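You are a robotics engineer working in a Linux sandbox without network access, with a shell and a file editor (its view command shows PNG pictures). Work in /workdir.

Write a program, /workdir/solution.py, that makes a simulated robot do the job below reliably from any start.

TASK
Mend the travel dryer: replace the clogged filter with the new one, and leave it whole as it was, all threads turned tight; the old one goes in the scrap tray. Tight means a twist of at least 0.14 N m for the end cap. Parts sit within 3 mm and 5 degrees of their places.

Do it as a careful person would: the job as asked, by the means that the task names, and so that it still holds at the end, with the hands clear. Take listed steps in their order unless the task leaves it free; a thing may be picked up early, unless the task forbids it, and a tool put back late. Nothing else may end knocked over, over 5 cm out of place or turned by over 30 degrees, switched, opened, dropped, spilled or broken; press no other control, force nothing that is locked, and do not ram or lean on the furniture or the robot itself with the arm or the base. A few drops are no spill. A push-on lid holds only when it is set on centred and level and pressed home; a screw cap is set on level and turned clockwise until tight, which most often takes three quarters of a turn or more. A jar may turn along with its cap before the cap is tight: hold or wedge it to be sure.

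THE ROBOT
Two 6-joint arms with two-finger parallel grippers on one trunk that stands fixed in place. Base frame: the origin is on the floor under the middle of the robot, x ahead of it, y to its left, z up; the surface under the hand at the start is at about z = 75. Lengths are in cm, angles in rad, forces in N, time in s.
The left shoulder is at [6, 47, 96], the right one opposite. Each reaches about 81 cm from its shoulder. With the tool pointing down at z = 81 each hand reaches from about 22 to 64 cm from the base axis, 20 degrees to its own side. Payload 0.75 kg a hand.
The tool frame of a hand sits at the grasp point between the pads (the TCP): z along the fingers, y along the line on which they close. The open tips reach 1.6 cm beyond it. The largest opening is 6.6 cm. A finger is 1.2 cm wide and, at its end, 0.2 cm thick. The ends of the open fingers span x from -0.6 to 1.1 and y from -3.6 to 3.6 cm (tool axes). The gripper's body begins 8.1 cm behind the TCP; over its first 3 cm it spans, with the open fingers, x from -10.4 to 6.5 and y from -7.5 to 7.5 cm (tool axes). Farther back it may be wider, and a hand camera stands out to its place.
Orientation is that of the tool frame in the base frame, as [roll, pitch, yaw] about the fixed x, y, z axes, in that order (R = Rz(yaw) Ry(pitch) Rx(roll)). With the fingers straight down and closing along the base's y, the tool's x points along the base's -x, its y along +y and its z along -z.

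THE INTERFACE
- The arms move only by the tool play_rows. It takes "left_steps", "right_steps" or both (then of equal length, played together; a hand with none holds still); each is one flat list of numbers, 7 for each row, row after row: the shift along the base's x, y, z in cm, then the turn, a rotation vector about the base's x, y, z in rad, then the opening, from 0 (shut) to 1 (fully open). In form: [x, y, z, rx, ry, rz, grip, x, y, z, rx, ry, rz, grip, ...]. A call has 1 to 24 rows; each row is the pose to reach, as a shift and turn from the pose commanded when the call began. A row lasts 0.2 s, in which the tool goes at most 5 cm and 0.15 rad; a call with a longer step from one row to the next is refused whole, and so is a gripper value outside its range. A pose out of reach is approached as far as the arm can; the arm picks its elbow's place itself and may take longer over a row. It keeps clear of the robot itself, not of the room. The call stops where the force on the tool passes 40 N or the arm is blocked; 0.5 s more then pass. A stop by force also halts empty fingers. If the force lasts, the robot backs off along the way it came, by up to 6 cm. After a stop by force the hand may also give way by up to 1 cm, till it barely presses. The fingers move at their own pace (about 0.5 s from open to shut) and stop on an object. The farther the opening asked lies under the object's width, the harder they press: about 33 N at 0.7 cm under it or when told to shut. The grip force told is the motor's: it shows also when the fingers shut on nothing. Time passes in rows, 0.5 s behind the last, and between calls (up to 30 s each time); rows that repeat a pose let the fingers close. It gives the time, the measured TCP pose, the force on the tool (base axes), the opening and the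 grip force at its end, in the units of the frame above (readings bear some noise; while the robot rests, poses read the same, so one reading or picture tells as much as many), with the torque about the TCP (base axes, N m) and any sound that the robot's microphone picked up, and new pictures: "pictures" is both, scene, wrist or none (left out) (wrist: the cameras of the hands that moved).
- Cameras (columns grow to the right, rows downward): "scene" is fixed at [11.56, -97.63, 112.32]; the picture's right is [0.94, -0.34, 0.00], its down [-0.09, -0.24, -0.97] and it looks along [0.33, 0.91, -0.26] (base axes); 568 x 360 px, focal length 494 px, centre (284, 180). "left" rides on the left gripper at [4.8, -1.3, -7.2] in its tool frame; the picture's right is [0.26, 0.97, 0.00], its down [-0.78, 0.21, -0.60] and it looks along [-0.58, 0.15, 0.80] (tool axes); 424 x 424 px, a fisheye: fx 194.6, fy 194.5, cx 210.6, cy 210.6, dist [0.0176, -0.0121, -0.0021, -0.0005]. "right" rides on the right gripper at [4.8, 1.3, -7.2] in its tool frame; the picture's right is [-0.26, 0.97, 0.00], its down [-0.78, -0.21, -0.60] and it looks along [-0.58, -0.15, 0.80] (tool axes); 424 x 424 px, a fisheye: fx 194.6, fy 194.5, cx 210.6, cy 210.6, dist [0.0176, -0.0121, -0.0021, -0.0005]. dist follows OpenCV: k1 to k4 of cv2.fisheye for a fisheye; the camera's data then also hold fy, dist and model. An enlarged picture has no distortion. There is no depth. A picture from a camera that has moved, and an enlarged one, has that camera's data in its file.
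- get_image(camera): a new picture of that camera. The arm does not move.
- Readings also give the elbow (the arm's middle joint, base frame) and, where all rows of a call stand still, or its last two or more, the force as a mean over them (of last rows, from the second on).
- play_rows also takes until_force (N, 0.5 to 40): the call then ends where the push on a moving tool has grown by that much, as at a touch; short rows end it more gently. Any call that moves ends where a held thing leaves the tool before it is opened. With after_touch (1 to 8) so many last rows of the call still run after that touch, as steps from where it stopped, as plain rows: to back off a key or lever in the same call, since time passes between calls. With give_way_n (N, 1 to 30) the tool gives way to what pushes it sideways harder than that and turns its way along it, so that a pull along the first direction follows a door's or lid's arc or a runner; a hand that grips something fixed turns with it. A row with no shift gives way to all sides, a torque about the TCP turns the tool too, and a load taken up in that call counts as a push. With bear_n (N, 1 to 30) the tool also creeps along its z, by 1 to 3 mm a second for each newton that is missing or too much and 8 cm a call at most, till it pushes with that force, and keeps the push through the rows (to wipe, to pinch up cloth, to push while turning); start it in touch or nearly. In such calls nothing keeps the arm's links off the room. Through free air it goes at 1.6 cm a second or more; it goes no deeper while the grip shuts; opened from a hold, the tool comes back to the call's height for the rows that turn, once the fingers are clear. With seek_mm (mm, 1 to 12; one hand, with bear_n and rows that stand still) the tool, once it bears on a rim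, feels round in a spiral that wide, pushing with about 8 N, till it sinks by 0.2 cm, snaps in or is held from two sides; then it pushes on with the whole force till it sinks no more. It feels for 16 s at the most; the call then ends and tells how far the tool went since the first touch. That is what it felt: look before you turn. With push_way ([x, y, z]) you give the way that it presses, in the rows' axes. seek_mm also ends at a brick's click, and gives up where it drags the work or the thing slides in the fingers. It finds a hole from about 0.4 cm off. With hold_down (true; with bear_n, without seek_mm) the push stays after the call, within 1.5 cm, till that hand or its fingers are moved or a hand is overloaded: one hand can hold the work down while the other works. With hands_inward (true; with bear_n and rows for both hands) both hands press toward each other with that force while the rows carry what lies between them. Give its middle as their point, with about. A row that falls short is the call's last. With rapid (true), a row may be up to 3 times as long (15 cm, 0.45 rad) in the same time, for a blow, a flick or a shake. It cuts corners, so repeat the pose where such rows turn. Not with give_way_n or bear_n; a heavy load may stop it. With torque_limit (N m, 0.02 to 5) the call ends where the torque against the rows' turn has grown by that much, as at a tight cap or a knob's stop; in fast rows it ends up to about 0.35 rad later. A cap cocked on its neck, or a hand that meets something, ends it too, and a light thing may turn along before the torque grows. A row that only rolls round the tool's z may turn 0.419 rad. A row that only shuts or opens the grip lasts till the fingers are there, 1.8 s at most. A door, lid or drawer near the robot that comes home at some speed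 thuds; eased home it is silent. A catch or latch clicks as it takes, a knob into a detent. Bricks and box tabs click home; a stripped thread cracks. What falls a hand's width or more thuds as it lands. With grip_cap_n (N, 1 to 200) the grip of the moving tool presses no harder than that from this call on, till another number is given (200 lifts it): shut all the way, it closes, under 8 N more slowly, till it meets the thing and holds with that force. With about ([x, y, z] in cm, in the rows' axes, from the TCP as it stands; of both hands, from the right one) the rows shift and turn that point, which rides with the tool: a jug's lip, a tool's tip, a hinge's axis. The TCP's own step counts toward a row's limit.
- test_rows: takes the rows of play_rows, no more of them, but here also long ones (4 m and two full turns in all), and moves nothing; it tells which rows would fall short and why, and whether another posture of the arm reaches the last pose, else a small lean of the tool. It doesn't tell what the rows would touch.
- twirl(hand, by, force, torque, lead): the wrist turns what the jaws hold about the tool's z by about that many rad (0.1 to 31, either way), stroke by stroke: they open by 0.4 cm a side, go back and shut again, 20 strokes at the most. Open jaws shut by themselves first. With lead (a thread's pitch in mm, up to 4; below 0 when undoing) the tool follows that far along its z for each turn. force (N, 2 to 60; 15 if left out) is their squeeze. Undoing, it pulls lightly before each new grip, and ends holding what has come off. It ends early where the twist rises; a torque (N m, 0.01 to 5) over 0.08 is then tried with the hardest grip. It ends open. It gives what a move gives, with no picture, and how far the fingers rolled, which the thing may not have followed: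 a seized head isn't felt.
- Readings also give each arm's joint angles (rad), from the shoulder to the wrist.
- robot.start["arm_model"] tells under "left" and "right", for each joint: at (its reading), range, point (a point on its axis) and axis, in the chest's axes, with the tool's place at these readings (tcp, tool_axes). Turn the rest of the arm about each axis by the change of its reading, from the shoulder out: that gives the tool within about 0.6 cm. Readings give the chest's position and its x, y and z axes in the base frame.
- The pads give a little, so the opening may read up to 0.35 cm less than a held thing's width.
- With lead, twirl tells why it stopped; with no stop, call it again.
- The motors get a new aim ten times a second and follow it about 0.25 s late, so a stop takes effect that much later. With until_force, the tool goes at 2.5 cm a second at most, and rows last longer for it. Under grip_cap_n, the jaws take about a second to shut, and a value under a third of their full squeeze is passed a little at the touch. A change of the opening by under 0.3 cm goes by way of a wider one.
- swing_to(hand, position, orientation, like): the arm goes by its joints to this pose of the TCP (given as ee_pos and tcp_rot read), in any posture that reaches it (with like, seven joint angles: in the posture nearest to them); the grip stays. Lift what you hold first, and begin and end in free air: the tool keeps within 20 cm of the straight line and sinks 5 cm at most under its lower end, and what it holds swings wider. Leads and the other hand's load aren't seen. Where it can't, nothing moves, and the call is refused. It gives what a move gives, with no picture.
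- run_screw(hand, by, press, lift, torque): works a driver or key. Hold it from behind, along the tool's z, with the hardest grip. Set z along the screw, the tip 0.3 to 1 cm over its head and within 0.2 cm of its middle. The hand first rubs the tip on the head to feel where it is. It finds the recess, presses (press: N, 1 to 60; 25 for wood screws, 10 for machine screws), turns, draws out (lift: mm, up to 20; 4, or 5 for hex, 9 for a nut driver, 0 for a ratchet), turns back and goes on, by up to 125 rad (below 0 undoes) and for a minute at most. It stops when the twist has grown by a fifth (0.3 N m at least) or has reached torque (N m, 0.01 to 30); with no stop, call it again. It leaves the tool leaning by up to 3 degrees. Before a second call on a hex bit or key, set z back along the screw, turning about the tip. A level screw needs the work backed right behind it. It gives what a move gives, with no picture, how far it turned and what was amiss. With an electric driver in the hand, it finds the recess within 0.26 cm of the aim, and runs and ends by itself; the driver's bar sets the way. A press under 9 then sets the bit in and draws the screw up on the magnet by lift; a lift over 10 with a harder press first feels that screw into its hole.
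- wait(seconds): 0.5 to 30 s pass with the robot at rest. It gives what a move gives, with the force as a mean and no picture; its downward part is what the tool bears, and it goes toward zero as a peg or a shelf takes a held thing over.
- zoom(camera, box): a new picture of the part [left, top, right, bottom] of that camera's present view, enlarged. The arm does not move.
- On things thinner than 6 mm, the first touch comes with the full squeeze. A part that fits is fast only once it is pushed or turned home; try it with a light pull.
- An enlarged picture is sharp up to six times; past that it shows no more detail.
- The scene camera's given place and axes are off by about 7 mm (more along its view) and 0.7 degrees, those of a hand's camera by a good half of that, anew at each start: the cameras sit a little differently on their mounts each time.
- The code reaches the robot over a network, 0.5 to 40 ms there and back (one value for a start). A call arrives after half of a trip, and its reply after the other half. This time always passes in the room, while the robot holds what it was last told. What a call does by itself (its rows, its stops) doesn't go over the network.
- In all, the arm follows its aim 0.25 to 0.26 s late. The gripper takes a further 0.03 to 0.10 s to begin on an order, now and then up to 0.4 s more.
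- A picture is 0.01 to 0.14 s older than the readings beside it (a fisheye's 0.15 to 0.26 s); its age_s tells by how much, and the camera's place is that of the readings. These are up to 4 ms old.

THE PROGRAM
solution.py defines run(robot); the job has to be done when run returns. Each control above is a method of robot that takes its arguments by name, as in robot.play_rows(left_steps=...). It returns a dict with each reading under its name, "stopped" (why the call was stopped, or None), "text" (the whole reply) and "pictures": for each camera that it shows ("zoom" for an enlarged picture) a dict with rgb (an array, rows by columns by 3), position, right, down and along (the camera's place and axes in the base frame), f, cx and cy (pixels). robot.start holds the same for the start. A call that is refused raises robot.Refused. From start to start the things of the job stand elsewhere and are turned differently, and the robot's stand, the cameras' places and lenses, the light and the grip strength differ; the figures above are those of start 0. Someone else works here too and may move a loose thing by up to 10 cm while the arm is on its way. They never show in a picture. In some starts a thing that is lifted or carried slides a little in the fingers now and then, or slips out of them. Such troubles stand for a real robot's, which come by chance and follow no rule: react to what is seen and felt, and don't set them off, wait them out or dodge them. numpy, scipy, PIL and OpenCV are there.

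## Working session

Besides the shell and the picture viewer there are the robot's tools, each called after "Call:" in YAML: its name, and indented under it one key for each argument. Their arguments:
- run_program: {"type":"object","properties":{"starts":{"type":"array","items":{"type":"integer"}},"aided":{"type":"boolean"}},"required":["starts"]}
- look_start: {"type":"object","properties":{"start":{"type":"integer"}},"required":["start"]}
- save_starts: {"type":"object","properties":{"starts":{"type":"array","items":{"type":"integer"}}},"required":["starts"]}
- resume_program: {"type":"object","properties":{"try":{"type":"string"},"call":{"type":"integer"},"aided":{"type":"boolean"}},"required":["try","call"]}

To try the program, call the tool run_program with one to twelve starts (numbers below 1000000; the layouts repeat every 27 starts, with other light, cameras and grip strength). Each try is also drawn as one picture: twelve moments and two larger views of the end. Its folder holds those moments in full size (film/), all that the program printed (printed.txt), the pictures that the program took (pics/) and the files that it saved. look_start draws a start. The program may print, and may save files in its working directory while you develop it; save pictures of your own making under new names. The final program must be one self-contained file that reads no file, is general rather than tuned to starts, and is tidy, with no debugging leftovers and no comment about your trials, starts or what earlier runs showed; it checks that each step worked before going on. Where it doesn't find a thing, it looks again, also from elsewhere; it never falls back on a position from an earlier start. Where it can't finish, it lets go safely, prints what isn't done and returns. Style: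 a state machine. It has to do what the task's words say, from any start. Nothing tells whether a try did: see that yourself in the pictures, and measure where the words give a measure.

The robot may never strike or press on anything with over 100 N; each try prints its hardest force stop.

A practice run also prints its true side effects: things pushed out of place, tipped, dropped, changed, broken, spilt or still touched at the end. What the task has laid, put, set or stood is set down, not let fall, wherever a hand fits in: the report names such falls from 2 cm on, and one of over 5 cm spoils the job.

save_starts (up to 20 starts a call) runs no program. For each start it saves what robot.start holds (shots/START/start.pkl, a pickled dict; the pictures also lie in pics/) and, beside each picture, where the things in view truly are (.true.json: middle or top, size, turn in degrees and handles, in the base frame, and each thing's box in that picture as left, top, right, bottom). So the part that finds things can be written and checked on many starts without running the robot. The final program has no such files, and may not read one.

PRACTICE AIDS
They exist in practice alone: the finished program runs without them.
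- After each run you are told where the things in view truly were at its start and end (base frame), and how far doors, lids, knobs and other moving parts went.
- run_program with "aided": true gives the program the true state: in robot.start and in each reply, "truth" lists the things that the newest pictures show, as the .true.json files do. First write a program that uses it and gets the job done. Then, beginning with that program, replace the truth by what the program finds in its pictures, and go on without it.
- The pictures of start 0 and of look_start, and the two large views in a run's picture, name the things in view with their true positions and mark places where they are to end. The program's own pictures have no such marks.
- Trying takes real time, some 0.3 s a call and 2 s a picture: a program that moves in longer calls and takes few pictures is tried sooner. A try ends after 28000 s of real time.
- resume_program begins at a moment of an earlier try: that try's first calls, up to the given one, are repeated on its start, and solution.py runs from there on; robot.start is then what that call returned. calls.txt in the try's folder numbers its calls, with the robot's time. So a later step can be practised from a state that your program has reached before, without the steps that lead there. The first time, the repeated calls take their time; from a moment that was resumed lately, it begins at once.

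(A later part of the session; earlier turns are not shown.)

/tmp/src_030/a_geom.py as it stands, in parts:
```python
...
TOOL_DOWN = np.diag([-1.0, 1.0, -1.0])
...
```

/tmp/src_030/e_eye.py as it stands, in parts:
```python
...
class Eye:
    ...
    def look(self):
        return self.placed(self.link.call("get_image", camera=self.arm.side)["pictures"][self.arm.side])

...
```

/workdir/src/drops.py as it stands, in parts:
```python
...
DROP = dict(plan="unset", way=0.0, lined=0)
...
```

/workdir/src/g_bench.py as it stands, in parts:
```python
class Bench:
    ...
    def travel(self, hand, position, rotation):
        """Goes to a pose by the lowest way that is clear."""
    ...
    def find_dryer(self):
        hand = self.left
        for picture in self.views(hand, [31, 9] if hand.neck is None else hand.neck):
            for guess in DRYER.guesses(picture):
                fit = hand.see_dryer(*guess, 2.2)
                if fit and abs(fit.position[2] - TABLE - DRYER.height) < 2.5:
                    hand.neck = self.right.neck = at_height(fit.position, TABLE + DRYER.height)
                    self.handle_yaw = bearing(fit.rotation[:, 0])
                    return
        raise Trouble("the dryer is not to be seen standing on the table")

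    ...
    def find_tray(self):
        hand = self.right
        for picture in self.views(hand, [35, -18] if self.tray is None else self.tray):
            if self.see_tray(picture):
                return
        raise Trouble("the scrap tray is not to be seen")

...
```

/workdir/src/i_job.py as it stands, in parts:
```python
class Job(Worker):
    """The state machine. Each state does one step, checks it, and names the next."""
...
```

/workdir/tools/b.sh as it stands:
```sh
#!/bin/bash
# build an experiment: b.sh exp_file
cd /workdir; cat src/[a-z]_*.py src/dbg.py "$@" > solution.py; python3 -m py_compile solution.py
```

Call:
run_program:
  starts: [312,899994,0,1,2,3,4,5,6,7,9,11]

```text
start 312: the program ran to its end; ended at 8 s after 7 calls; force stops 0; side effects: none; picture: runs/032_start312/film.png
truly, at the start (base frame, cm): cordless travel dryer middle [28.0, -0.3, 83.4], turned -60.0 degrees; new filter middle [26.9, 21.0, 76.5], turned -61.0 degrees; end cap middle [26.0, 3.0, 92.5], turned -60.0 degrees; scrap tray top [29.3, -26.8, 75.4], turned -64.0 degrees; scrap tray middle [29.3, -26.8, 76.4], turned -64.0 degrees; sponge middle [50.0, 20.0, 76.6]; brush-cleaning rake middle [50.1, 3.0, 75.7], turned 10.0 degrees; old toothbrush middle [51.0, -3.5, 75.8], turned -10.0 degrees
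truly, at the end (base frame, cm): cordless travel dryer middle [28.0, -0.3, 83.4], turned -60.0 degrees; new filter middle [26.9, 21.0, 76.5], turned -61.0 degrees; end cap middle [26.0, 3.0, 92.5], turned -60.0 degrees; scrap tray top [29.3, -26.8, 75.4], turned -64.0 degrees; scrap tray middle [29.3, -26.8, 76.4], turned -64.0 degrees; sponge middle [50.0, 20.0, 76.6]; hair dryer plug middle [52.8, 42.5, 79.1], turned -90.0 degrees; spray bottle trigger middle [65.3, 44.5, 97.5], turned to -0.0 degrees (shut 0.0, open 20.0); brush-cleaning rake middle [50.1, 3.0, 75.7], turned 10.0 degrees; lilac hairbrush middle [55.6, 11.0, 76.4], turned 3.0 degrees; dryer leaflet middle [66.5, -28.5, 88.3], turned -90.0 degrees; plastic cup middle [65.5, 20.0, 80.0], turned -90.0 degrees
truly, parts that move: spray bottle trigger turns from 0 (shut) to 20 (open) degrees: -0 at the start, -0 to -0 on the way, -0 at the end
#0 PLAN ('cage', False, 12)
#7 ^^^^^^^
  File "solution.py", line 985, in views
    position = [np.clip(target[0] + x, 28, 44), 0, z] + np.clip(hand.outward @ target + out, 4, 55) * hand.outward
                                                                ~~~~~~~~~~~~~^~~~~~~~
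ValueError: matmul: Input operand 1 has a mismatch in its core dimension 0, with gufunc signature (n?,k),(k,m?)->(n?,m?) (size 2 is different from 3)

start 899994: the program ran to its end; ended at 8 s after 7 calls; force stops 0; side effects: none; picture: runs/032_start899994/film.png
truly, at the start (base frame, cm): cordless travel dryer middle [28.7, -2.5, 83.4], turned -131.0 degrees; new filter middle [37.1, 15.0, 76.5], turned 44.0 degrees; end cap middle [31.3, 0.4, 92.5], turned -131.0 degrees; scrap tray top [31.5, -26.4, 75.4], turned -114.0 degrees; scrap tray middle [31.5, -26.4, 76.4], turned -114.0 degrees; dryer leaflet middle [66.5, -28.5, 88.3], turned -90.0 degrees; old toothbrush middle [51.0, -3.5, 75.8], turned -10.0 degrees; sponge middle [50.0, 20.0, 76.6]; brush-cleaning rake middle [50.1, 3.0, 75.7], turned 10.0 degrees; lilac hairbrush middle [55.6, 11.0, 76.4], turned 3.0 degrees
truly, at the end (base frame, cm): cordless travel dryer middle [28.7, -2.5, 83.4], turned -131.0 degrees; new filter middle [37.1, 15.0, 76.5], turned 44.0 degrees; end cap middle [31.3, 0.4, 92.5], turned -131.0 degrees; scrap tray top [31.5, -26.4, 75.4], turned -114.0 degrees; scrap tray middle [31.5, -26.4, 76.4], turned -114.0 degrees; sponge middle [50.0, 20.0, 76.6]; brush-cleaning rake middle [50.1, 3.0, 75.7], turned 10.0 degrees; hair dryer plug middle [52.8, 42.5, 79.1], turned -90.0 degrees; spray bottle trigger middle [65.3, 44.5, 97.5], turned to -0.0 degrees (shut 0.0, open 20.0); dryer leaflet middle [66.5, -28.5, 88.3], turned -90.0 degrees; lilac hairbrush middle [55.6, 11.0, 76.4], turned 3.0 degrees
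truly, parts that move: spray bottle trigger turns from 0 (shut) to 20 (open) degrees: -0 at the start, -0 to -0 on the way, -0 at the end
#0 PLAN ('cap', False, 14)
#7 ^^^^^^^
  File "solution.py", line 985, in views
    position = [np.clip(target[0] + x, 28, 44), 0, z] + np.clip(hand.outward @ target + out, 4, 55) * hand.outward
                                                                ~~~~~~~~~~~~~^~~~~~~~
ValueError: matmul: Input operand 1 has a mismatch in its core dimension 0, with gufunc signature (n?,k),(k,m?)->(n?,m?) (size 2 is different from 3)

start 0: the program ran to its end; ended at 8 s after 7 calls; force stops 0; side effects: none; picture: runs/032_start0/film.png
truly, at the start (base frame, cm): cordless travel dryer middle [28.4, 1.4, 83.4], turned -80.0 degrees; new filter middle [37.6, 24.1, 76.5], turned -123.0 degrees; end cap middle [27.7, 5.2, 92.5], turned -80.0 degrees; scrap tray top [39.0, -20.8, 75.4], turned -61.0 degrees; scrap tray middle [39.0, -20.8, 76.4], turned -61.0 degrees; old toothbrush middle [51.0, -3.5, 75.8], turned -10.0 degrees; brush-cleaning rake middle [50.1, 3.0, 75.7], turned 10.0 degrees; sponge middle [50.0, 20.0, 76.6]
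truly, at the end (base frame, cm): cordless travel dryer middle [28.4, 1.4, 83.4], turned -80.0 degrees; new filter middle [37.6, 24.1, 76.5], turned -123.0 degrees; end cap middle [27.7, 5.2, 92.5], turned -80.0 degrees; scrap tray top [39.0, -20.8, 75.4], turned -61.0 degrees; scrap tray middle [39.0, -20.8, 76.4], turned -61.0 degrees; sponge middle [50.0, 20.0, 76.6]; hair dryer plug middle [52.8, 42.5, 79.1], turned -90.0 degrees; spray bottle trigger middle [65.3, 44.5, 97.5], turned to -0.0 degrees (shut 0.0, open 20.0); brush-cleaning rake middle [50.1, 3.0, 75.7], turned 10.0 degrees; dryer leaflet middle [66.5, -28.5, 88.3], turned -90.0 degrees; lilac hairbrush middle [55.6, 11.0, 76.4], turned 3.0 degrees; plastic cup middle [65.5, 20.0, 80.0], turned -90.0 degrees
truly, parts that move: spray bottle trigger turns from 0 (shut) to 20 (open) degrees: -0 at the start, -0 to -0 on the way, -0 at the end
#0 PLAN ('clogged', False, 2.8)
#7 ^^^^^^^
  File "solution.py", line 985, in views
    position = [np.clip(target[0] + x, 28, 44), 0, z] + np.clip(hand.outward @ target + out, 4, 55) * hand.outward
                                                                ~~~~~~~~~~~~~^~~~~~~~
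ValueError: matmul: Input operand 1 has a mismatch in its core dimension 0, with gufunc signature (n?,k),(k,m?)->(n?,m?) (size 2 is different from 3)

start 1: the program ran to its end; ended at 8 s after 7 calls; force stops 0; side effects: none; picture: runs/032_start1/film.png
truly, at the start (base frame, cm): cordless travel dryer middle [29.1, -0.6, 83.4], turned -128.0 degrees; new filter middle [26.1, 15.6, 76.5], turned -76.0 degrees; end cap middle [31.5, 2.5, 92.5], turned -128.0 degrees; scrap tray top [31.1, -22.4, 75.4], turned -68.0 degrees; scrap tray middle [31.1, -22.4, 76.4], turned -68.0 degrees; brush-cleaning rake middle [50.1, 3.0, 75.7], turned 10.0 degrees; sponge middle [50.0, 20.0, 76.6]; old toothbrush middle [51.0, -3.5, 75.8], turned -10.0 degrees
truly, at the end (base frame, cm): cordless travel dryer middle [29.1, -0.6, 83.4], turned -128.0 degrees; new filter middle [26.1, 15.6, 76.5], turned -76.0 degrees; end cap middle [31.5, 2.5, 92.5], turned -128.0 degrees; scrap tray top [31.1, -22.4, 75.4], turned -68.0 degrees; scrap tray middle [31.1, -22.4, 76.4], turned -68.0 degrees; sponge middle [50.0, 20.0, 76.6]; hair dryer plug middle [52.8, 42.5, 79.1], turned -90.0 degrees; brush-cleaning rake middle [50.1, 3.0, 75.7], turned 10.0 degrees; dryer leaflet middle [66.5, -28.5, 88.3], turned -90.0 degrees; lilac hairbrush middle [55.6, 11.0, 76.4], turned 3.0 degrees
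truly, parts that move: spray bottle trigger turns from 0 (shut) to 20 (open) degrees: -0 at the start, -0 to -0 on the way, -0 at the end
#0 PLAN ('cap', False, 4.0)
#7 ^^^^^^^
  File "solution.py", line 985, in views
    position = [np.clip(target[0] + x, 28, 44), 0, z] + np.clip(hand.outward @ target + out, 4, 55) * hand.outward
                                                                ~~~~~~~~~~~~~^~~~~~~~
ValueError: matmul: Input operand 1 has a mismatch in its core dimension 0, with gufunc signature (n?,k),(k,m?)->(n?,m?) (size 2 is different from 3)

start 2: the program ran to its end; ended at 8 s after 7 calls; force stops 0; side effects: none; picture: runs/032_start2/film.png
truly, at the start (base frame, cm): cordless travel dryer middle [31.8, 2.6, 83.4], turned -101.0 degrees; new filter middle [40.5, 24.9, 76.5], turned 145.0 degrees; end cap middle [32.5, 6.5, 92.5], turned -101.0 degrees; scrap tray top [35.5, -21.3, 75.4], turned -122.0 degrees; scrap tray middle [35.5, -21.3, 76.4], turned -122.0 degrees; sponge middle [50.0, 20.0, 76.6]; old toothbrush middle [51.0, -3.5, 75.8], turned -10.0 degrees; brush-cleaning rake middle [50.1, 3.0, 75.7], turned 10.0 degrees; lilac hairbrush middle [55.6, 11.0, 76.4], turned 3.0 degrees; hair dryer plug middle [52.8, 42.5, 79.1], turned -90.0 degrees; plastic cup middle [65.5, 20.0, 80.0], turned -90.0 degrees
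truly, at the end (base frame, cm): cordless travel dryer middle [31.8, 2.6, 83.4], turned -101.0 degrees; new filter middle [40.5, 24.9, 76.5], turned 145.0 degrees; end cap middle [32.5, 6.5, 92.5], turned -101.0 degrees; scrap tray top [35.5, -21.3, 75.4], turned -122.0 degrees; scrap tray middle [35.5, -21.3, 76.4], turned -122.0 degrees; sponge middle [50.0, 20.0, 76.6]; brush-cleaning rake middle [50.1, 3.0, 75.7], turned 10.0 degrees; hair dryer plug middle [52.8, 42.5, 79.1], turned -90.0 degrees; dryer leaflet middle [66.5, -28.5, 88.3], turned -90.0 degrees; lilac hairbrush middle [55.6, 11.0, 76.4], turned 3.0 degrees
truly, parts that move: spray bottle trigger turns from 0 (shut) to 20 (open) degrees: -0 at the start, -0 to -0 on the way, -0 at the end
#0 PLAN ('cage', False, 2.8)
#7 ^^^^^^^
  File "solution.py", line 985, in views
    position = [np.clip(target[0] + x, 28, 44), 0, z] + np.clip(hand.outward @ target + out, 4, 55) * hand.outward
                                                                ~~~~~~~~~~~~~^~~~~~~~
ValueError: matmul: Input operand 1 has a mismatch in its core dimension 0, with gufunc signature (n?,k),(k,m?)->(n?,m?) (size 2 is different from 3)

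start 3: the program ran to its end; ended at 8 s after 7 calls; force stops 0; side effects: none; picture: runs/032_start3/film.png
truly, at the start (base frame, cm): cordless travel dryer middle [28.7, -2.5, 83.4], turned -131.0 degrees; new filter middle [37.1, 15.0, 76.5], turned 44.0 degrees; end cap middle [31.3, 0.4, 92.5], turned -131.0 degrees; scrap tray top [31.5, -26.4, 75.4], turned -114.0 degrees; scrap tray middle [31.5, -26.4, 76.4], turned -114.0 degrees; old toothbrush middle [51.0, -3.5, 75.8], turned -10.0 degrees; brush-cleaning rake middle [50.1, 3.0, 75.7], turned 10.0 degrees; sponge middle [50.0, 20.0, 76.6]; dryer leaflet middle [66.5, -28.5, 88.3], turned -90.0 degrees
truly, at the end (base frame, cm): cordless travel dryer middle [28.7, -2.5, 83.4], turned -131.0 degrees; new filter middle [37.1, 15.0, 76.5], turned 44.0 degrees; end cap middle [31.3, 0.4, 92.5], turned -131.0 degrees; scrap tray top [31.5, -26.4, 75.4], turned -114.0 degrees; scrap tray middle [31.5, -26.4, 76.4], turned -114.0 degrees; sponge middle [50.0, 20.0, 76.6]; brush-cleaning rake middle [50.1, 3.0, 75.7], turned 10.0 degrees; hair dryer plug middle [52.8, 42.5, 79.1], turned -90.0 degrees; dryer leaflet middle [66.5, -28.5, 88.3], turned -90.0 degrees; lilac hairbrush middle [55.6, 11.0, 76.4], turned 3.0 degrees
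truly, parts that move: spray bottle trigger turns from 0 (shut) to 20 (open) degrees: -0 at the start, -0 to -0 on the way, -0 at the end
#0 PLAN ('cage', True, -1)
#7 ^^^^^^^
  File "solution.py", line 985, in views
    position = [np.clip(target[0] + x, 28, 44), 0, z] + np.clip(hand.outward @ target + out, 4, 55) * hand.outward
                                                                ~~~~~~~~~~~~~^~~~~~~~
ValueError: matmul: Input operand 1 has a mismatch in its core dimension 0, with gufunc signature (n?,k),(k,m?)->(n?,m?) (size 2 is different from 3)

start 4: the program ran to its end; ended at 8 s after 7 calls; force stops 0; side effects: none; picture: runs/032_start4/film.png
truly, at the start (base frame, cm): cordless travel dryer middle [33.2, 4.5, 83.4], turned -66.0 degrees; new filter middle [37.3, 31.8, 76.5], turned 52.0 degrees; end cap middle [31.6, 8.1, 92.5], turned -66.0 degrees; scrap tray top [47.2, -17.0, 75.4], turned -77.0 degrees; scrap tray middle [47.2, -17.0, 76.4], turned -77.0 degrees; sponge middle [55.0, 25.0, 76.6]; brush-cleaning rake middle [55.1, 8.0, 75.7], turned 10.0 degrees; old toothbrush middle [56.0, 1.5, 75.8], turned -10.0 degrees; lilac hairbrush middle [60.6, 16.0, 76.4], turned 3.0 degrees
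truly, at the end (base frame, cm): cordless travel dryer middle [33.2, 4.5, 83.4], turned -66.0 degrees; new filter middle [37.3, 31.8, 76.5], turned 52.0 degrees; end cap middle [31.6, 8.1, 92.5], turned -66.0 degrees; scrap tray top [47.2, -17.0, 75.4], turned -77.0 degrees; scrap tray middle [47.2, -17.0, 76.4], turned -77.0 degrees; sponge middle [55.0, 25.0, 76.6]; brush-cleaning rake middle [55.1, 8.0, 75.7], turned 10.0 degrees
#0 PLAN ('cap', True, -1)
#7 ^^^^^^^
  File "solution.py", line 985, in views
    position = [np.clip(target[0] + x, 28, 44), 0, z] + np.clip(hand.outward @ target + out, 4, 55) * hand.outward
                                                                ~~~~~~~~~~~~~^~~~~~~~
ValueError: matmul: Input operand 1 has a mismatch in its core dimension 0, with gufunc signature (n?,k),(k,m?)->(n?,m?) (size 2 is different from 3)

start 5: the program ran to its end; ended at 8 s after 7 calls; force stops 0; side effects: none; picture: runs/032_start5/film.png
truly, at the start (base frame, cm): cordless travel dryer middle [32.9, 7.0, 83.4], turned -39.0 degrees; new filter middle [30.6, 21.7, 76.5], turned -97.0 degrees; end cap middle [29.9, 9.5, 92.5], turned -39.0 degrees; scrap tray top [30.5, -14.8, 75.4], turned -75.0 degrees; scrap tray middle [30.5, -14.8, 76.4], turned -75.0 degrees; old toothbrush middle [56.0, 6.5, 75.8], turned -10.0 degrees; brush-cleaning rake middle [55.1, 13.0, 75.7], turned 10.0 degrees
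truly, at the end (base frame, cm): cordless travel dryer middle [32.9, 7.0, 83.4], turned -39.0 degrees; new filter middle [30.6, 21.7, 76.5], turned -97.0 degrees; end cap middle [29.9, 9.5, 92.5], turned -39.0 degrees; scrap tray top [30.5, -14.8, 75.4], turned -75.0 degrees; scrap tray middle [30.5, -14.8, 76.4], turned -75.0 degrees; sponge middle [55.0, 30.0, 76.6]; brush-cleaning rake middle [55.1, 13.0, 75.7], turned 10.0 degrees; old toothbrush middle [56.0, 6.5, 75.8], turned -10.0 degrees
#0 PLAN ('clogged', False, 14)
#7 ^^^^^^^
  File "solution.py", line 985, in views
    position = [np.clip(target[0] + x, 28, 44), 0, z] + np.clip(hand.outward @ target + out, 4, 55) * hand.outward
                                                                ~~~~~~~~~~~~~^~~~~~~~
ValueError: matmul: Input operand 1 has a mismatch in its core dimension 0, with gufunc signature (n?,k),(k,m?)->(n?,m?) (size 2 is different from 3)

start 6: the program ran to its end; ended at 8 s after 7 calls; force stops 0; side effects: none; picture: runs/032_start6/film.png
truly, at the start (base frame, cm): cordless travel dryer middle [33.0, 9.4, 83.4], turned -96.0 degrees; new filter middle [38.8, 30.1, 76.5], turned 75.0 degrees; end cap middle [33.4, 13.3, 92.5], turned -96.0 degrees; scrap tray top [31.2, -14.6, 75.4], turned -80.0 degrees; scrap tray middle [31.2, -14.6, 76.4], turned -80.0 degrees; old toothbrush middle [51.0, 1.5, 75.8], turned -10.0 degrees; brush-cleaning rake middle [50.1, 8.0, 75.7], turned 10.0 degrees; sponge middle [50.0, 25.0, 76.6]; spray bottle trigger middle [65.3, 49.5, 97.5], turned to -0.0 degrees (shut 0.0, open 20.0)
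truly, at the end (base frame, cm): cordless travel dryer middle [33.0, 9.4, 83.4], turned -96.0 degrees; new filter middle [38.8, 30.1, 76.5], turned 75.0 degrees; end cap middle [33.4, 13.3, 92.5], turned -96.0 degrees; scrap tray top [31.2, -14.6, 75.4], turned -80.0 degrees; scrap tray middle [31.2, -14.6, 76.4], turned -80.0 degrees; sponge middle [50.0, 25.0, 76.6]; brush-cleaning rake middle [50.1, 8.0, 75.7], turned 10.0 degrees; lilac hairbrush middle [55.6, 16.0, 76.4], turned 3.0 degrees; old toothbrush middle [51.0, 1.5, 75.8], turned -10.0 degrees; dryer leaflet middle [66.5, -23.5, 88.3], turned -90.0 degrees; hair dryer plug middle [52.8, 47.5, 79.1], turned -90.0 degrees; spray bottle trigger middle [65.3, 49.5, 97.5], turned to -0.0 degrees (shut 0.0, open 20.0); plastic cup middle [65.5, 25.0, 80.0], turned -90.0 degrees
truly, parts that move: spray bottle trigger turns from 0 (shut) to 20 (open) degrees: -0 at the start, -0 to -0 on the way, -0 at the end
#0 PLAN ('new', True, 33)
#7 ^^^^^^^
  File "solution.py", line 985, in views
    position = [np.clip(target[0] + x, 28, 44), 0, z] + np.clip(hand.outward @ target + out, 4, 55) * hand.outward
                                                                ~~~~~~~~~~~~~^~~~~~~~
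ValueError: matmul: Input operand 1 has a mismatch in its core dimension 0, with gufunc signature (n?,k),(k,m?)->(n?,m?) (size 2 is different from 3)

start 7: the program ran to its end; ended at 8 s after 7 calls; force stops 0; side effects: none; picture: runs/032_start7/film.png
truly, at the start (base frame, cm): cordless travel dryer middle [27.2, -5.5, 83.4], turned -74.0 degrees; new filter middle [29.4, 9.8, 76.5], turned -176.0 degrees; end cap middle [26.1, -1.7, 92.5], turned -74.0 degrees; scrap tray top [31.3, -28.3, 75.4], turned -118.0 degrees; scrap tray middle [31.3, -28.3, 76.4], turned -118.0 degrees; old toothbrush middle [51.0, -8.5, 75.8], turned -10.0 degrees; brush-cleaning rake middle [50.1, -2.0, 75.7], turned 10.0 degrees; sponge middle [50.0, 15.0, 76.6]
truly, at the end (base frame, cm): cordless travel dryer middle [27.2, -5.5, 83.4], turned -74.0 degrees; new filter middle [29.4, 9.8, 76.5], turned -176.0 degrees; end cap middle [26.1, -1.7, 92.5], turned -74.0 degrees; scrap tray top [31.3, -28.3, 75.4], turned -118.0 degrees; scrap tray middle [31.3, -28.3, 76.4], turned -118.0 degrees; sponge middle [50.0, 15.0, 76.6]; hair dryer plug middle [52.8, 37.5, 79.1], turned -90.0 degrees; spray bottle trigger middle [65.3, 39.5, 97.5], turned to -0.0 degrees (shut 0.0, open 20.0); old toothbrush middle [51.0, -8.5, 75.8], turned -10.0 degrees; dryer leaflet middle [68.5, -33.5, 88.3], turned -89.0 degrees; lilac hairbrush middle [55.6, 6.0, 76.4], turned 3.0 degrees; brush-cleaning rake middle [50.1, -2.0, 75.7], turned 10.0 degrees
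truly, parts that move: spray bottle trigger turns from 0 (shut) to 20 (open) degrees: -0 at the start, -0 to -0 on the way, -0 at the end
#0 PLAN ('new', True, -1)
#7 ^^^^^^^
  File "solution.py", line 985, in views
    position = [np.clip(target[0] + x, 28, 44), 0, z] + np.clip(hand.outward @ target + out, 4, 55) * hand.outward
                                                                ~~~~~~~~~~~~~^~~~~~~~
ValueError: matmul: Input operand 1 has a mismatch in its core dimension 0, with gufunc signature (n?,k),(k,m?)->(n?,m?) (size 2 is different from 3)

start 9: the program ran to its end; ended at 9 s after 7 calls; force stops 0; side effects: none; picture: runs/032_start9/film.png
truly, at the start (base frame, cm): cordless travel dryer middle [33.3, 10.9, 83.4], turned -145.0 degrees; new filter middle [36.3, 34.1, 76.5], turned -113.0 degrees; end cap middle [36.5, 13.1, 92.5], turned -145.0 degrees; scrap tray top [46.0, -10.0, 75.4], turned -68.0 degrees; mint hairbrush middle [67.6, -44.8, 76.4], turned 6.0 degrees; pink hairbrush middle [67.9, -56.8, 76.4], turned -5.0 degrees; top right table drawer middle [40.6, -54.4, 61.9], slid to 0.0 (shut 0.0, open 34.4); sponge middle [55.0, 30.0, 76.6]; long hair tangle middle [72.4, -56.7, 78.2]; round hair tangle middle [75.6, -43.8, 78.2]; brush-cleaning rake middle [55.1, 13.0, 75.7], turned 10.0 degrees
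truly, at the end (base frame, cm): cordless travel dryer middle [33.3, 10.9, 83.4], turned -145.0 degrees; new filter middle [36.3, 34.1, 76.5], turned -113.0 degrees; end cap middle [36.5, 13.1, 92.5], turned -145.0 degrees; scrap tray top [46.0, -10.0, 75.4], turned -68.0 degrees; scrap tray middle [46.0, -10.0, 76.4], turned -68.0 degrees; sponge middle [55.0, 30.0, 76.6]; brush-cleaning rake middle [55.1, 13.0, 75.7], turned 10.0 degrees; old toothbrush middle [56.0, 6.5, 75.8], turned -10.0 degrees
truly, parts that move: top right table drawer slides from 0 (shut) to 344 (open) mm: 0 at the start, 0 to 0 on the way, 0 at the end
#0 PLAN ('cap', True, 33)
#7 ^^^^^^^
  File "solution.py", line 985, in views
    position = [np.clip(target[0] + x, 28, 44), 0, z] + np.clip(hand.outward @ target + out, 4, 55) * hand.outward
                                                                ~~~~~~~~~~~~~^~~~~~~~
ValueError: matmul: Input operand 1 has a mismatch in its core dimension 0, with gufunc signature (n?,k),(k,m?)->(n?,m?) (size 2 is different from 3)

start 11: the program ran to its end; ended at 8 s after 7 calls; force stops 0; side effects: none; picture: runs/032_start11/film.png
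truly, at the start (base frame, cm): cordless travel dryer middle [25.3, 1.5, 83.4], turned -84.0 degrees; new filter middle [38.4, 3.2, 76.5], turned -167.0 degrees; end cap middle [24.9, 5.4, 92.5], turned -84.0 degrees; scrap tray top [27.0, -20.1, 75.4], turned -108.0 degrees; scrap tray middle [27.0, -20.1, 76.4], turned -108.0 degrees; sponge middle [50.0, 20.0, 76.6]; old toothbrush middle [51.0, -3.5, 75.8], turned -10.0 degrees; brush-cleaning rake middle [50.1, 3.0, 75.7], turned 10.0 degrees; lilac hairbrush middle [55.6, 11.0, 76.4], turned 3.0 degrees; dryer leaflet middle [66.5, -28.5, 88.3], turned -90.0 degrees; hair dryer plug middle [52.8, 42.5, 79.1], turned -90.0 degrees; plastic cup middle [65.5, 20.0, 80.0], turned -90.0 degrees
truly, at the end (base frame, cm): cordless travel dryer middle [25.3, 1.5, 83.4], turned -84.0 degrees; new filter middle [38.4, 3.2, 76.5], turned -167.0 degrees; end cap middle [24.9, 5.4, 92.5], turned -84.0 degrees; scrap tray top [27.0, -20.1, 75.4], turned -108.0 degrees; scrap tray middle [27.0, -20.1, 76.4], turned -108.0 degrees; sponge middle [50.0, 20.0, 76.6]; brush-cleaning rake middle [50.1, 3.0, 75.7], turned 10.0 degrees; dryer leaflet middle [66.5, -28.5, 88.3], turned -90.0 degrees; hair dryer plug middle [52.8, 42.5, 79.1], turned -90.0 degrees; lilac hairbrush middle [55.6, 11.0, 76.4], turned 3.0 degrees
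truly, parts that move: spray bottle trigger turns from 0 (shut) to 20 (open) degrees: -0 at the start, -0 to -0 on the way, -0 at the end
#0 PLAN ('new', True, 18)
#7 ^^^^^^^
  File "solution.py", line 985, in views
    position = [np.clip(target[0] + x, 28, 44), 0, z] + np.clip(hand.outward @ target + out, 4, 55) * hand.outward
                                                                ~~~~~~~~~~~~~^~~~~~~~
ValueError: matmul: Input operand 1 has a mismatch in its core dimension 0, with gufunc signature (n?,k),(k,m?)->(n?,m?) (size 2 is different from 3)
```

```bash
cd /workdir; sed -i 's/self.views(hand, \[31, 9\] if/self.views(hand, [31, 9, TABLE] if/; s/self.views(hand, \[35, -18\] if/self.views(hand, [35, -18, TABLE] if/' src/g_bench.py; rm -rf runs/032_*; cat > plan.txt <<'E'
("clogged", False, 14)
("new", True, -1)
E
tools/b.sh src/drops.py && python3 -m pyflakes solution.py 2>/dev/null | head
```

```text
(no output)
```

Call:
run_program:
  starts: [312,899994]

```text
start 312: the program ran to its end; ended at 446 s after 247 calls; force stops 0; side effects: none; picture: runs/033_start312/film.png
truly, at the start (base frame, cm): cordless travel dryer middle [28.0, -0.3, 83.4], turned -60.0 degrees; new filter middle [26.9, 21.0, 76.5], turned -61.0 degrees; end cap middle [26.0, 3.0, 92.5], turned -60.0 degrees; scrap tray top [29.3, -26.8, 75.4], turned -64.0 degrees; scrap tray middle [29.3, -26.8, 76.4], turned -64.0 degrees; sponge middle [50.0, 20.0, 76.6]; brush-cleaning rake middle [50.1, 3.0, 75.7], turned 10.0 degrees; old toothbrush middle [51.0, -3.5, 75.8], turned -10.0 degrees
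truly, at the end (base frame, cm): cordless travel dryer middle [27.9, -0.3, 83.4], turned -59.0 degrees; new filter middle [25.7, 3.2, 92.6], turned -34.0 degrees; mesh cage middle [35.8, 15.2, 75.9], turned -89.0 degrees; end cap middle [28.0, 29.8, 76.7], turned 64.0 degrees; clogged filter middle [29.4, -26.6, 76.9], turned 5.0 degrees; scrap tray top [29.3, -26.8, 75.4], turned -64.0 degrees; scrap tray middle [29.3, -26.8, 76.4], turned -64.0 degrees; hair dryer plug middle [52.8, 42.5, 79.1], turned -90.0 degrees; spray bottle trigger middle [65.3, 44.5, 97.5], turned to -0.0 degrees (shut 0.0, open 20.0); sponge middle [50.0, 20.0, 76.6]; dryer leaflet middle [66.5, -28.5, 88.3], turned -90.0 degrees
truly, parts that move: spray bottle trigger turns from 0 (shut) to 20 (open) degrees: -0 at the start, -0 to -0 on the way, -0 at the end; hair dryer switch slides from 0 (shut) to 24 (open) mm: -0 at the start, -0 to -0 on the way, -0 at the end
#0 PLAN ('new', True, -1)
#170 DROPPED new filter [25.3  2.5 97. ] 0.01 
#170 Trouble: the new filter slipped out of the left hand
#206 Trouble: something lies askew on the dryer
#241 Trouble: something lies askew on the dryer
#247 Not done: insert new filter, put cage back, put cap back, tighten cap, finish

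start 899994: the program ran to its end; ended at 666 s after 387 calls; force stops 0; side effects: none; picture: runs/033_start899994/film.png
truly, at the start (base frame, cm): cordless travel dryer middle [28.7, -2.5, 83.4], turned -131.0 degrees; new filter middle [37.1, 15.0, 76.5], turned 44.0 degrees; end cap middle [31.3, 0.4, 92.5], turned -131.0 degrees; scrap tray top [31.5, -26.4, 75.4], turned -114.0 degrees; scrap tray middle [31.5, -26.4, 76.4], turned -114.0 degrees; dryer leaflet middle [66.5, -28.5, 88.3], turned -90.0 degrees; old toothbrush middle [51.0, -3.5, 75.8], turned -10.0 degrees; sponge middle [50.0, 20.0, 76.6]; brush-cleaning rake middle [50.1, 3.0, 75.7], turned 10.0 degrees; lilac hairbrush middle [55.6, 11.0, 76.4], turned 3.0 degrees
truly, at the end (base frame, cm): cordless travel dryer middle [28.3, -2.3, 83.4], turned -129.0 degrees; end cap middle [30.8, 0.8, 92.5], turned -21.0 degrees; clogged filter middle [31.5, -26.6, 76.9], turned -82.0 degrees; scrap tray top [31.5, -26.3, 75.4], turned -114.0 degrees; scrap tray middle [31.5, -26.3, 76.4], turned -114.0 degrees; hair dryer plug middle [52.8, 42.5, 79.1], turned -90.0 degrees; sponge middle [50.0, 20.0, 76.6]; spray bottle trigger middle [65.3, 44.5, 97.5], turned to -0.0 degrees (shut 0.0, open 20.0); dryer leaflet middle [66.5, -28.5, 88.3], turned -90.0 degrees
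truly, parts that move: spray bottle trigger turns from 0 (shut) to 20 (open) degrees: -0 at the start, -0 to -0 on the way, -0 at the end; hair dryer switch slides from 0 (shut) to 24 (open) mm: -0 at the start, -0 to -0 on the way, -0 at the end
#0 PLAN ('clogged', False, 14)
#126 DROPPED clogged filter [ 31.9 -12.2  93. ] 0.0 heard: thud
#126 Trouble: the clogged filter slipped out of the right hand
#167 Trouble: the new filter is not under the left hand
#387 Done
```

```bash
cd /workdir; sed -n '/DROPPED/,$p' runs/033_start899994/debug.txt | grep -v "see dryer\|load True\|off \[\|twist" | awk '!/share=0\.[0-4]/' | cut -c1-150 | sed -n '1,48p'; echo ...; sed -n '/^finish/,$p' runs/033_start899994/debug.txt | cut -c1-150 | head -40
```

```text
DROPPED clogged filter [ 31.9 -12.2  93. ] 0.0 heard: thud
Trouble: the clogged filter slipped out of the right hand
recover #126 t=238
take_stock #132 t=250
find_dryer #132 t=250
  #141 see mesh cage: [30.48  0.61 93.36] d=[ 0.39  0.06 -0.34] tilt=[ 2.2 -0. ] share=0.53 
  #144 see filter in the neck: [31.09  0.78 91.88] d=[ 0.94  0.23 -1.52] tilt=[0.5 0.1] share=0.68 
  #147 see empty neck: [31.28  0.84 91.24] d=[ 0.23  0.11 -0.56] tilt=[ 0.4 -0. ] share=0.86 
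insert_new_filter #147 t=258
hold #147 t=258
    #149 t=275 r swing_to p=[ 19.57 -13.18  96.06] F=[1.1, 3.1, -0.4] T=[0.07, 0.0, -0.02] w=6.53 gf=0.1 j6=-0.684 
    lean right [-1.1  0.8  0. ] [30.86  1.08 92.33]
    #157 t=292 r {'grip_cap_n': 200} p=[23.33 -7.36 88.04] F=[-0.3, 2.5, 0.2] T=[-0.07, 0.26, 0.07] w=2.98 gf=33.1 j6=-0.225 
  #160 see empty neck: [31.35  0.75 91.3 ] d=[ 0.26  0.1  -0.5 ] tilt=[0.4 0. ] share=0.90 
  #165 see new filter: [37.26 15.11 77.81] d=[ 0.14  0.03 -0.19] tilt=[0.3 0.3] share=0.80 
    lean left [ 0.5 -1.2 -0. ] [37.29 15.15 77.82]
Trouble: the new filter is not under the left hand
recover #167 t=305
release #170 t=313
    #174 t=321 r swing_to p=[ 29.75 -31.94 105.96] F=[-1.1, -0.1, -3.8] T=[0.07, -0.09, 0.09] w=6.58 gf=0.1 j6=0.541 
take_stock #176 t=325
find_dryer #176 t=325
  #185 see mesh cage: [30.53  0.67 93.41] d=[ 0.27  0.08 -0.29] tilt=[1.6 0. ] share=0.55 
  #188 see filter in the neck: [31.18  0.78 91.94] d=[ 0.68  0.19 -1.46] tilt=[ 0.  -0.3] share=0.73 
  #191 see empty neck: [31.38  0.81 91.32] d=[ 0.2   0.17 -0.48] tilt=[ 0.1 -0.3] share=0.89 
insert_new_filter #191 t=334
hold #191 t=334
    #193 t=350 r swing_to p=[ 19.85 -13.4   96.14] F=[2.1, 0.5, 2.9] T=[-0.05, 0.17, 0.02] w=6.58 gf=0.0 j6=-0.618 
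    lean right [-1.3  0.6  0. ] [30.9   0.97 92.37]
    #200 t=366 r {'grip_cap_n': 200} p=[23.35 -7.48 87.96] F=[0.4, -1.2, 0.6] T=[-0.03, -0.02, 0.15] w=2.98 gf=33.3 j6=-0.22 
  #203 see empty neck: [31.45  0.72 91.33] d=[ 0.25  0.09 -0.47] tilt=[ 0.2 -0.3] share=0.92 
find_part #210 t=376 left new filter
  #213 see new filter: [32.2   9.43 77.99] d=[-0.08 -0.16 -0.01] tilt=[0.3 0.1] share=0.69 
  #216 see new filter: [32.24  9.44 78.1 ] d=[0.04 0.   0.1 ] tilt=[-0.1  0. ] share=0.92 
    lean left [ 0.6 -1.1 -0. ] [32.22  9.44 78.1 ]
  #218 see new filter: [32.24  9.47 78.05] d=[ 0.02  0.03 -0.06] tilt=[-0.  -0.2] share=0.93 
  #220 see new filter: [32.27  9.44 78.06] d=[ 0.04 -0.03  0.01] tilt=[-0.1 -0. ] share=0.95 
    #221 t=398 l {'grip_cap_n': 24} p=[32.37 10.04 78.75] F=[-0.5, 0.9, 0.7] T=[0.06, -0.06, 0.09] w=4.02 gf=21.1 j6=-1.827 
put_on_dryer #222 t=400 empty neck filter in the neck
hold #222 t=400
  #226 see new filter: [31.58  0.74 97.69] d=[-0.    0.    0.01] tilt=[ 0.3 -2.8] share=0.82 
  #228 see new filter: [31.44  0.85 95.44] d=[0.   0.02 0.01] tilt=[-0.2 -0.2] share=0.92 
  #230 see new filter: [31.34  1.11 94.87] d=[-0.   -0.    0.01] tilt=[ 0.  -0.4] share=0.91 
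  #232 see new filter: [31.48  0.92 94.98] d=[ 0.  0. -0.] tilt=[-0.1  0.1] share=0.90 
  #234 see filter in the neck: [31.57  0.84 94.13] d=[ 0.02 -0.   -0.01] tilt=[-0.1  0.2] share=0.89 
    #235 t=421 l {'bear_n': 5, 'push_way': [0, 0, -1]} p=[31.12  0.75 93.76] F=[-0.7, 1.4, 5.7] T=[0.34, 0.19, 0.06] w=4.01 gf=21.6 j6=1.464 
  #238 see filter in the neck: [31.72  0.83 93.05] d=[ 0.25 -0.05 -0.15] tilt=[ 0.4 -0. ] share=0.77 
put_cage_back #238 t=425
...
finish #355 t=613
release #356 t=617
    #360 t=625 r swing_to p=[ 29.76 -31.88 106.01] F=[-1.1, 0.0, -4.3] T=[0.07, -0.04, 0.09] w=6.57 gf=0.0 j6=0.543 
fetch_old_filter #361 t=626
find_tray #361 t=626
  #363 see scrap tray: [ 32.58 -28.05  75.16] d=[-0.13 -0.15 -0.24] tilt=[0.3 0.7] share=0.98 
find_part #363 t=628 right clogged filter
  #366 see clogged filter: [ 33.61 -12.49  76.99] d=[ 0.34  0.34 -1.01] tilt=[-3.6 -0.7] share=0.72 
  #369 see clogged filter: [ 32.49 -11.66  77.7 ] d=[ 0.1   0.05 -0.3 ] tilt=[-2.9  0.9] share=0.75 
    lean right [-0.5  3.6  0.1] [ 32.15 -11.56  77.76]
  #371 see clogged filter: [ 32.2  -11.5   77.72] d=[ 0.05  0.06 -0.04] tilt=[0.5 0.2] share=0.61 
  #373 see clogged filter: [ 32.24 -11.48  77.81] d=[0.03 0.01 0.09] tilt=[-0.2 -0.2] share=0.62 
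    #374 t=644 r {'grip_cap_n': 24} p=[ 32.29 -11.39  78.32] F=[1.9, 2.6, -0.4] T=[-0.13, 0.0, 0.0] w=4.03 gf=20.4 j6=0.946 
scrap_old_filter #375 t=646
  #377 see scrap tray: [ 31.32 -26.22  75.24] d=[-0.13 -0.12 -0.16] tilt=[-0.1  0.7] share=1.00 
  #379 see clogged filter: [ 31.52 -26.29  82.45] d=[0.09 0.06 0.04] tilt=[1.2 0.4] share=0.88 
    load True [-0.05 -0.01  0.47] [-1.6 -0.2] 4.03
    #381 t=657 r {'bear_n': 4, 'push_way': [0, 0, -1]} p=[ 31.41 -26.13  78.78] F=[-0.7, -0.5, 9.0] T=[-0.11, 0.29, 0.05] w=4.03 gf=20.0 j6=0.077 
  #384 see clogged filter: [ 31.49 -26.11  78.22] d=[ 0.02 -0.02 -0.09] tilt=[ 0.  -1.1] share=0.62 
  #386 see scrap tray: [ 31.28 -26.12  75.2 ] d=[-0.25 -0.11 -0.2 ] tilt=[0.8 1. ] share=0.99 
finish #387 t=666
release #387 t=666
Done: the new filter is in, the cap is tight and the clogged filter is in the scrap tray.
cpu 132 calls 387
```

```bash
cd /workdir; sed -n '/DROPPED/,$p' runs/033_start312/debug.txt | cut -c1-150 | head -34; ls runs/033_start312/pics | tail -50 | grep png | tr '\n' ' '; cat tools/mont.py
```

```text
DROPPED new filter [25.3  2.5 97. ] 0.01 
Trouble: the new filter slipped out of the left hand
recover #170 t=331
release #173 t=338
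    #177 t=346 r swing_to p=[ 30.22 -31.99 106.36] F=[5.4, 2.8, 1.7] T=[0.13, -0.05, 0.08] w=6.56 gf=0.1 j6=0.579 
take_stock #179 t=350
find_dryer #179 t=350
  #182 see dryer: [25.44  2.83 92.19] d=[-1.56 -0.17  0.39] tilt=[-0.2 -1.4] share=0.64 yaw=-61 
  #182 see dryer: [25.31  3.23 94.54] d=[-2.39 -0.05  2.74] tilt=[-0.1 -0.9] share=0.47 yaw=-72 
  #182 see dryer: [25.5   2.81 91.85] d=[-0.85  0.19  0.05] tilt=[3.2 1.4] share=0.60 yaw=-58 
  #185 see end cap: [23.97  2.68 95.64] d=[-0.28 -0.05  1.44] tilt=[-5.5 -4.9] share=0.09 
  #186 see end cap: [24.69  1.26 95.12] d=[-0.81 -0.3   0.92] tilt=[-4.3 -2.9] share=0.08 
  #187 see mesh cage: [25.3   2.86 92.75] d=[ 0.39  0.04 -0.95] tilt=[-5.9  0.5] share=0.41 
  #188 see mesh cage: [24.43  2.19 92.82] d=[ 0.78  0.05 -0.88] tilt=[-1.7  3.6] share=0.27 
  #189 see mesh cage: [26.49  6.37 93.  ] d=[ 0.23  0.7  -0.7 ] tilt=[3.2 1.7] share=0.11 
  #190 see filter in the neck: [24.81  3.03 93.83] d=[-0.26  0.22  0.43] tilt=[-15.   11.3] share=0.74 
  #191 see filter in the neck: [23.93  2.26 94.33] d=[0.32 0.05 0.93] tilt=[ 2.9 -0.1] share=0.34 
  #192 see empty neck: [25.04  2.57 93.09] d=[-0.56 -0.53  1.29] tilt=[-4.7 -8.8] share=0.24 
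  #193 see empty neck: [24.44  2.38 93.62] d=[-0.38  0.34  1.82] tilt=[-1.   0.8] share=0.35 
  #194 see empty neck: [22.25  1.61 93.51] d=[-0.46 -0.34  1.71] tilt=[-1.6  0.6] share=0.21 
  #197 see end cap: [24.87  3.   93.97] d=[ 0.37 -0.23 -0.23] tilt=[-13.   10.4] share=0.14 
  #198 see end cap: [22.92  2.95 93.34] d=[ 0.33  0.05 -0.86] tilt=[-0.5  1. ] share=0.08 
  #199 see mesh cage: [25.43  2.74 92.17] d=[ 0.43 -0.16 -1.53] tilt=[-2.2  1.6] share=0.57 
  #200 see mesh cage: [22.69  3.48 94.63] d=[-0.64 -0.09  0.93] tilt=[ -4.4 -10.1] share=0.30 
  #201 see filter in the neck: [24.89  2.98 93.88] d=[-0.18  0.17  0.48] tilt=[-14.3  10.1] share=0.91 
  #202 see filter in the neck: [23.89  3.1  93.23] d=[ 0.01 -0.06 -0.17] tilt=[-0.8 -0.8] share=0.33 
  #203 see filter in the neck: [22.94  3.8  94.74] d=[ 0.08 -0.04  1.34] tilt=[0.4 1.2] share=0.26 
  #204 see empty neck: [24.67  2.83 94.03] d=[-0.92  0.2   2.23] tilt=[-5.7  4.7] share=0.51 
  #205 see empty neck: [24.66  2.75 91.76] d=[ 0.5  -0.16 -0.04] tilt=[-0.2 -3. ] share=0.26 
  #206 see empty neck: [23.19  4.1  91.98] d=[0.17 0.33 0.18] tilt=[-0.7 -0.4] share=0.17 
Trouble: something lies askew on the dryer
recover #206 t=372
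take_stock #212 t=393
find_dryer #212 t=393
251_zoom.png 252_zoom.png 255_left.png 256_zoom.png 257_zoom.png 258_zoom.png 259_zoom.png 260_zoom.png 261_zoom.png 262_zoom.png 263_zoom.png 264_zoom.png 265_zoom.png 266_zoom.png 268_left.png 269_zoom.png 270_zoom.png 271_zoom.png 272_zoom.png 273_zoom.png 274_zoom.png 275_zoom.png 276_zoom.png 277_zoom.png 278_zoom.png #!/usr/bin/env python3
"""mont.py out.png cols [-s scale] [-g gamma] files..."""
import sys
from PIL import Image, ImageDraw
import numpy as np
a=sys.argv[1:]
out=a.pop(0); cols=int(a.pop(0)); s=1.0; g=1.0
while a and a[0] in('-s','-g'):
    k=a.pop(0); v=float(a.pop(0))
    if k=='-s': s=v
    else: g=v
ims=[Image.open(f).convert('RGB') for f in a]
ims=[m.resize((int(m.width*s),int(m.height*s)),Image.LANCZOS) if s!=1 else m for m in ims]
if g!=1: ims=[Image.fromarray((255*(np.asarray(m)/255.)**g).astype('uint8')) for m in ims]
w=max(m.width for m in ims); h=max(m.height for m in ims)
rows=(len(ims)+cols-1)//cols
W=Image.new('RGB',(w*cols,h*rows))
d=ImageDraw.Draw(W)
for i,m in enumerate(ims):
    W.paste(m,(w*(i%cols),h*(i//cols)))
    p=a[i].split('/')
    d.text((w*(i%cols)+3,h*(i//cols)+2),(p[-3][:14]+' ' if len(p)>2 else '')+p[-1][:-4],fill=(255,255,0))
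W.save(out)
```

```bash
cd /workdir; cat > plan.txt <<'E'
("cap", False, 4.5)
("cap", False, 9)
("cap", False, 17)
("cage", False, 2.8)
("cage", False, 8)
("cage", False, 16)
("clogged", False, 2.8)
("clogged", False, 7)
("new", True, 30)
("cage", True, -1)
("cap", True, -1)
("cap", True, 33)
E
cat >> src/drops.py <<'E'
_stock = Job.take_stock
def take_stock(self):
    if DROP["plan"] is None and globals().get("SURVEY"):
        self.find_dryer(); self.travel(self.left, self.left.neck + [-1, 3, 11], TOOL_DOWN); self.left.eye.look(); return None
    return _stock(self)
Job.take_stock = take_stock
E
echo "SURVEY = True" > /tmp/sv.py; tools/b.sh src/drops.py /tmp/sv.py
```

```text
(no output)
```

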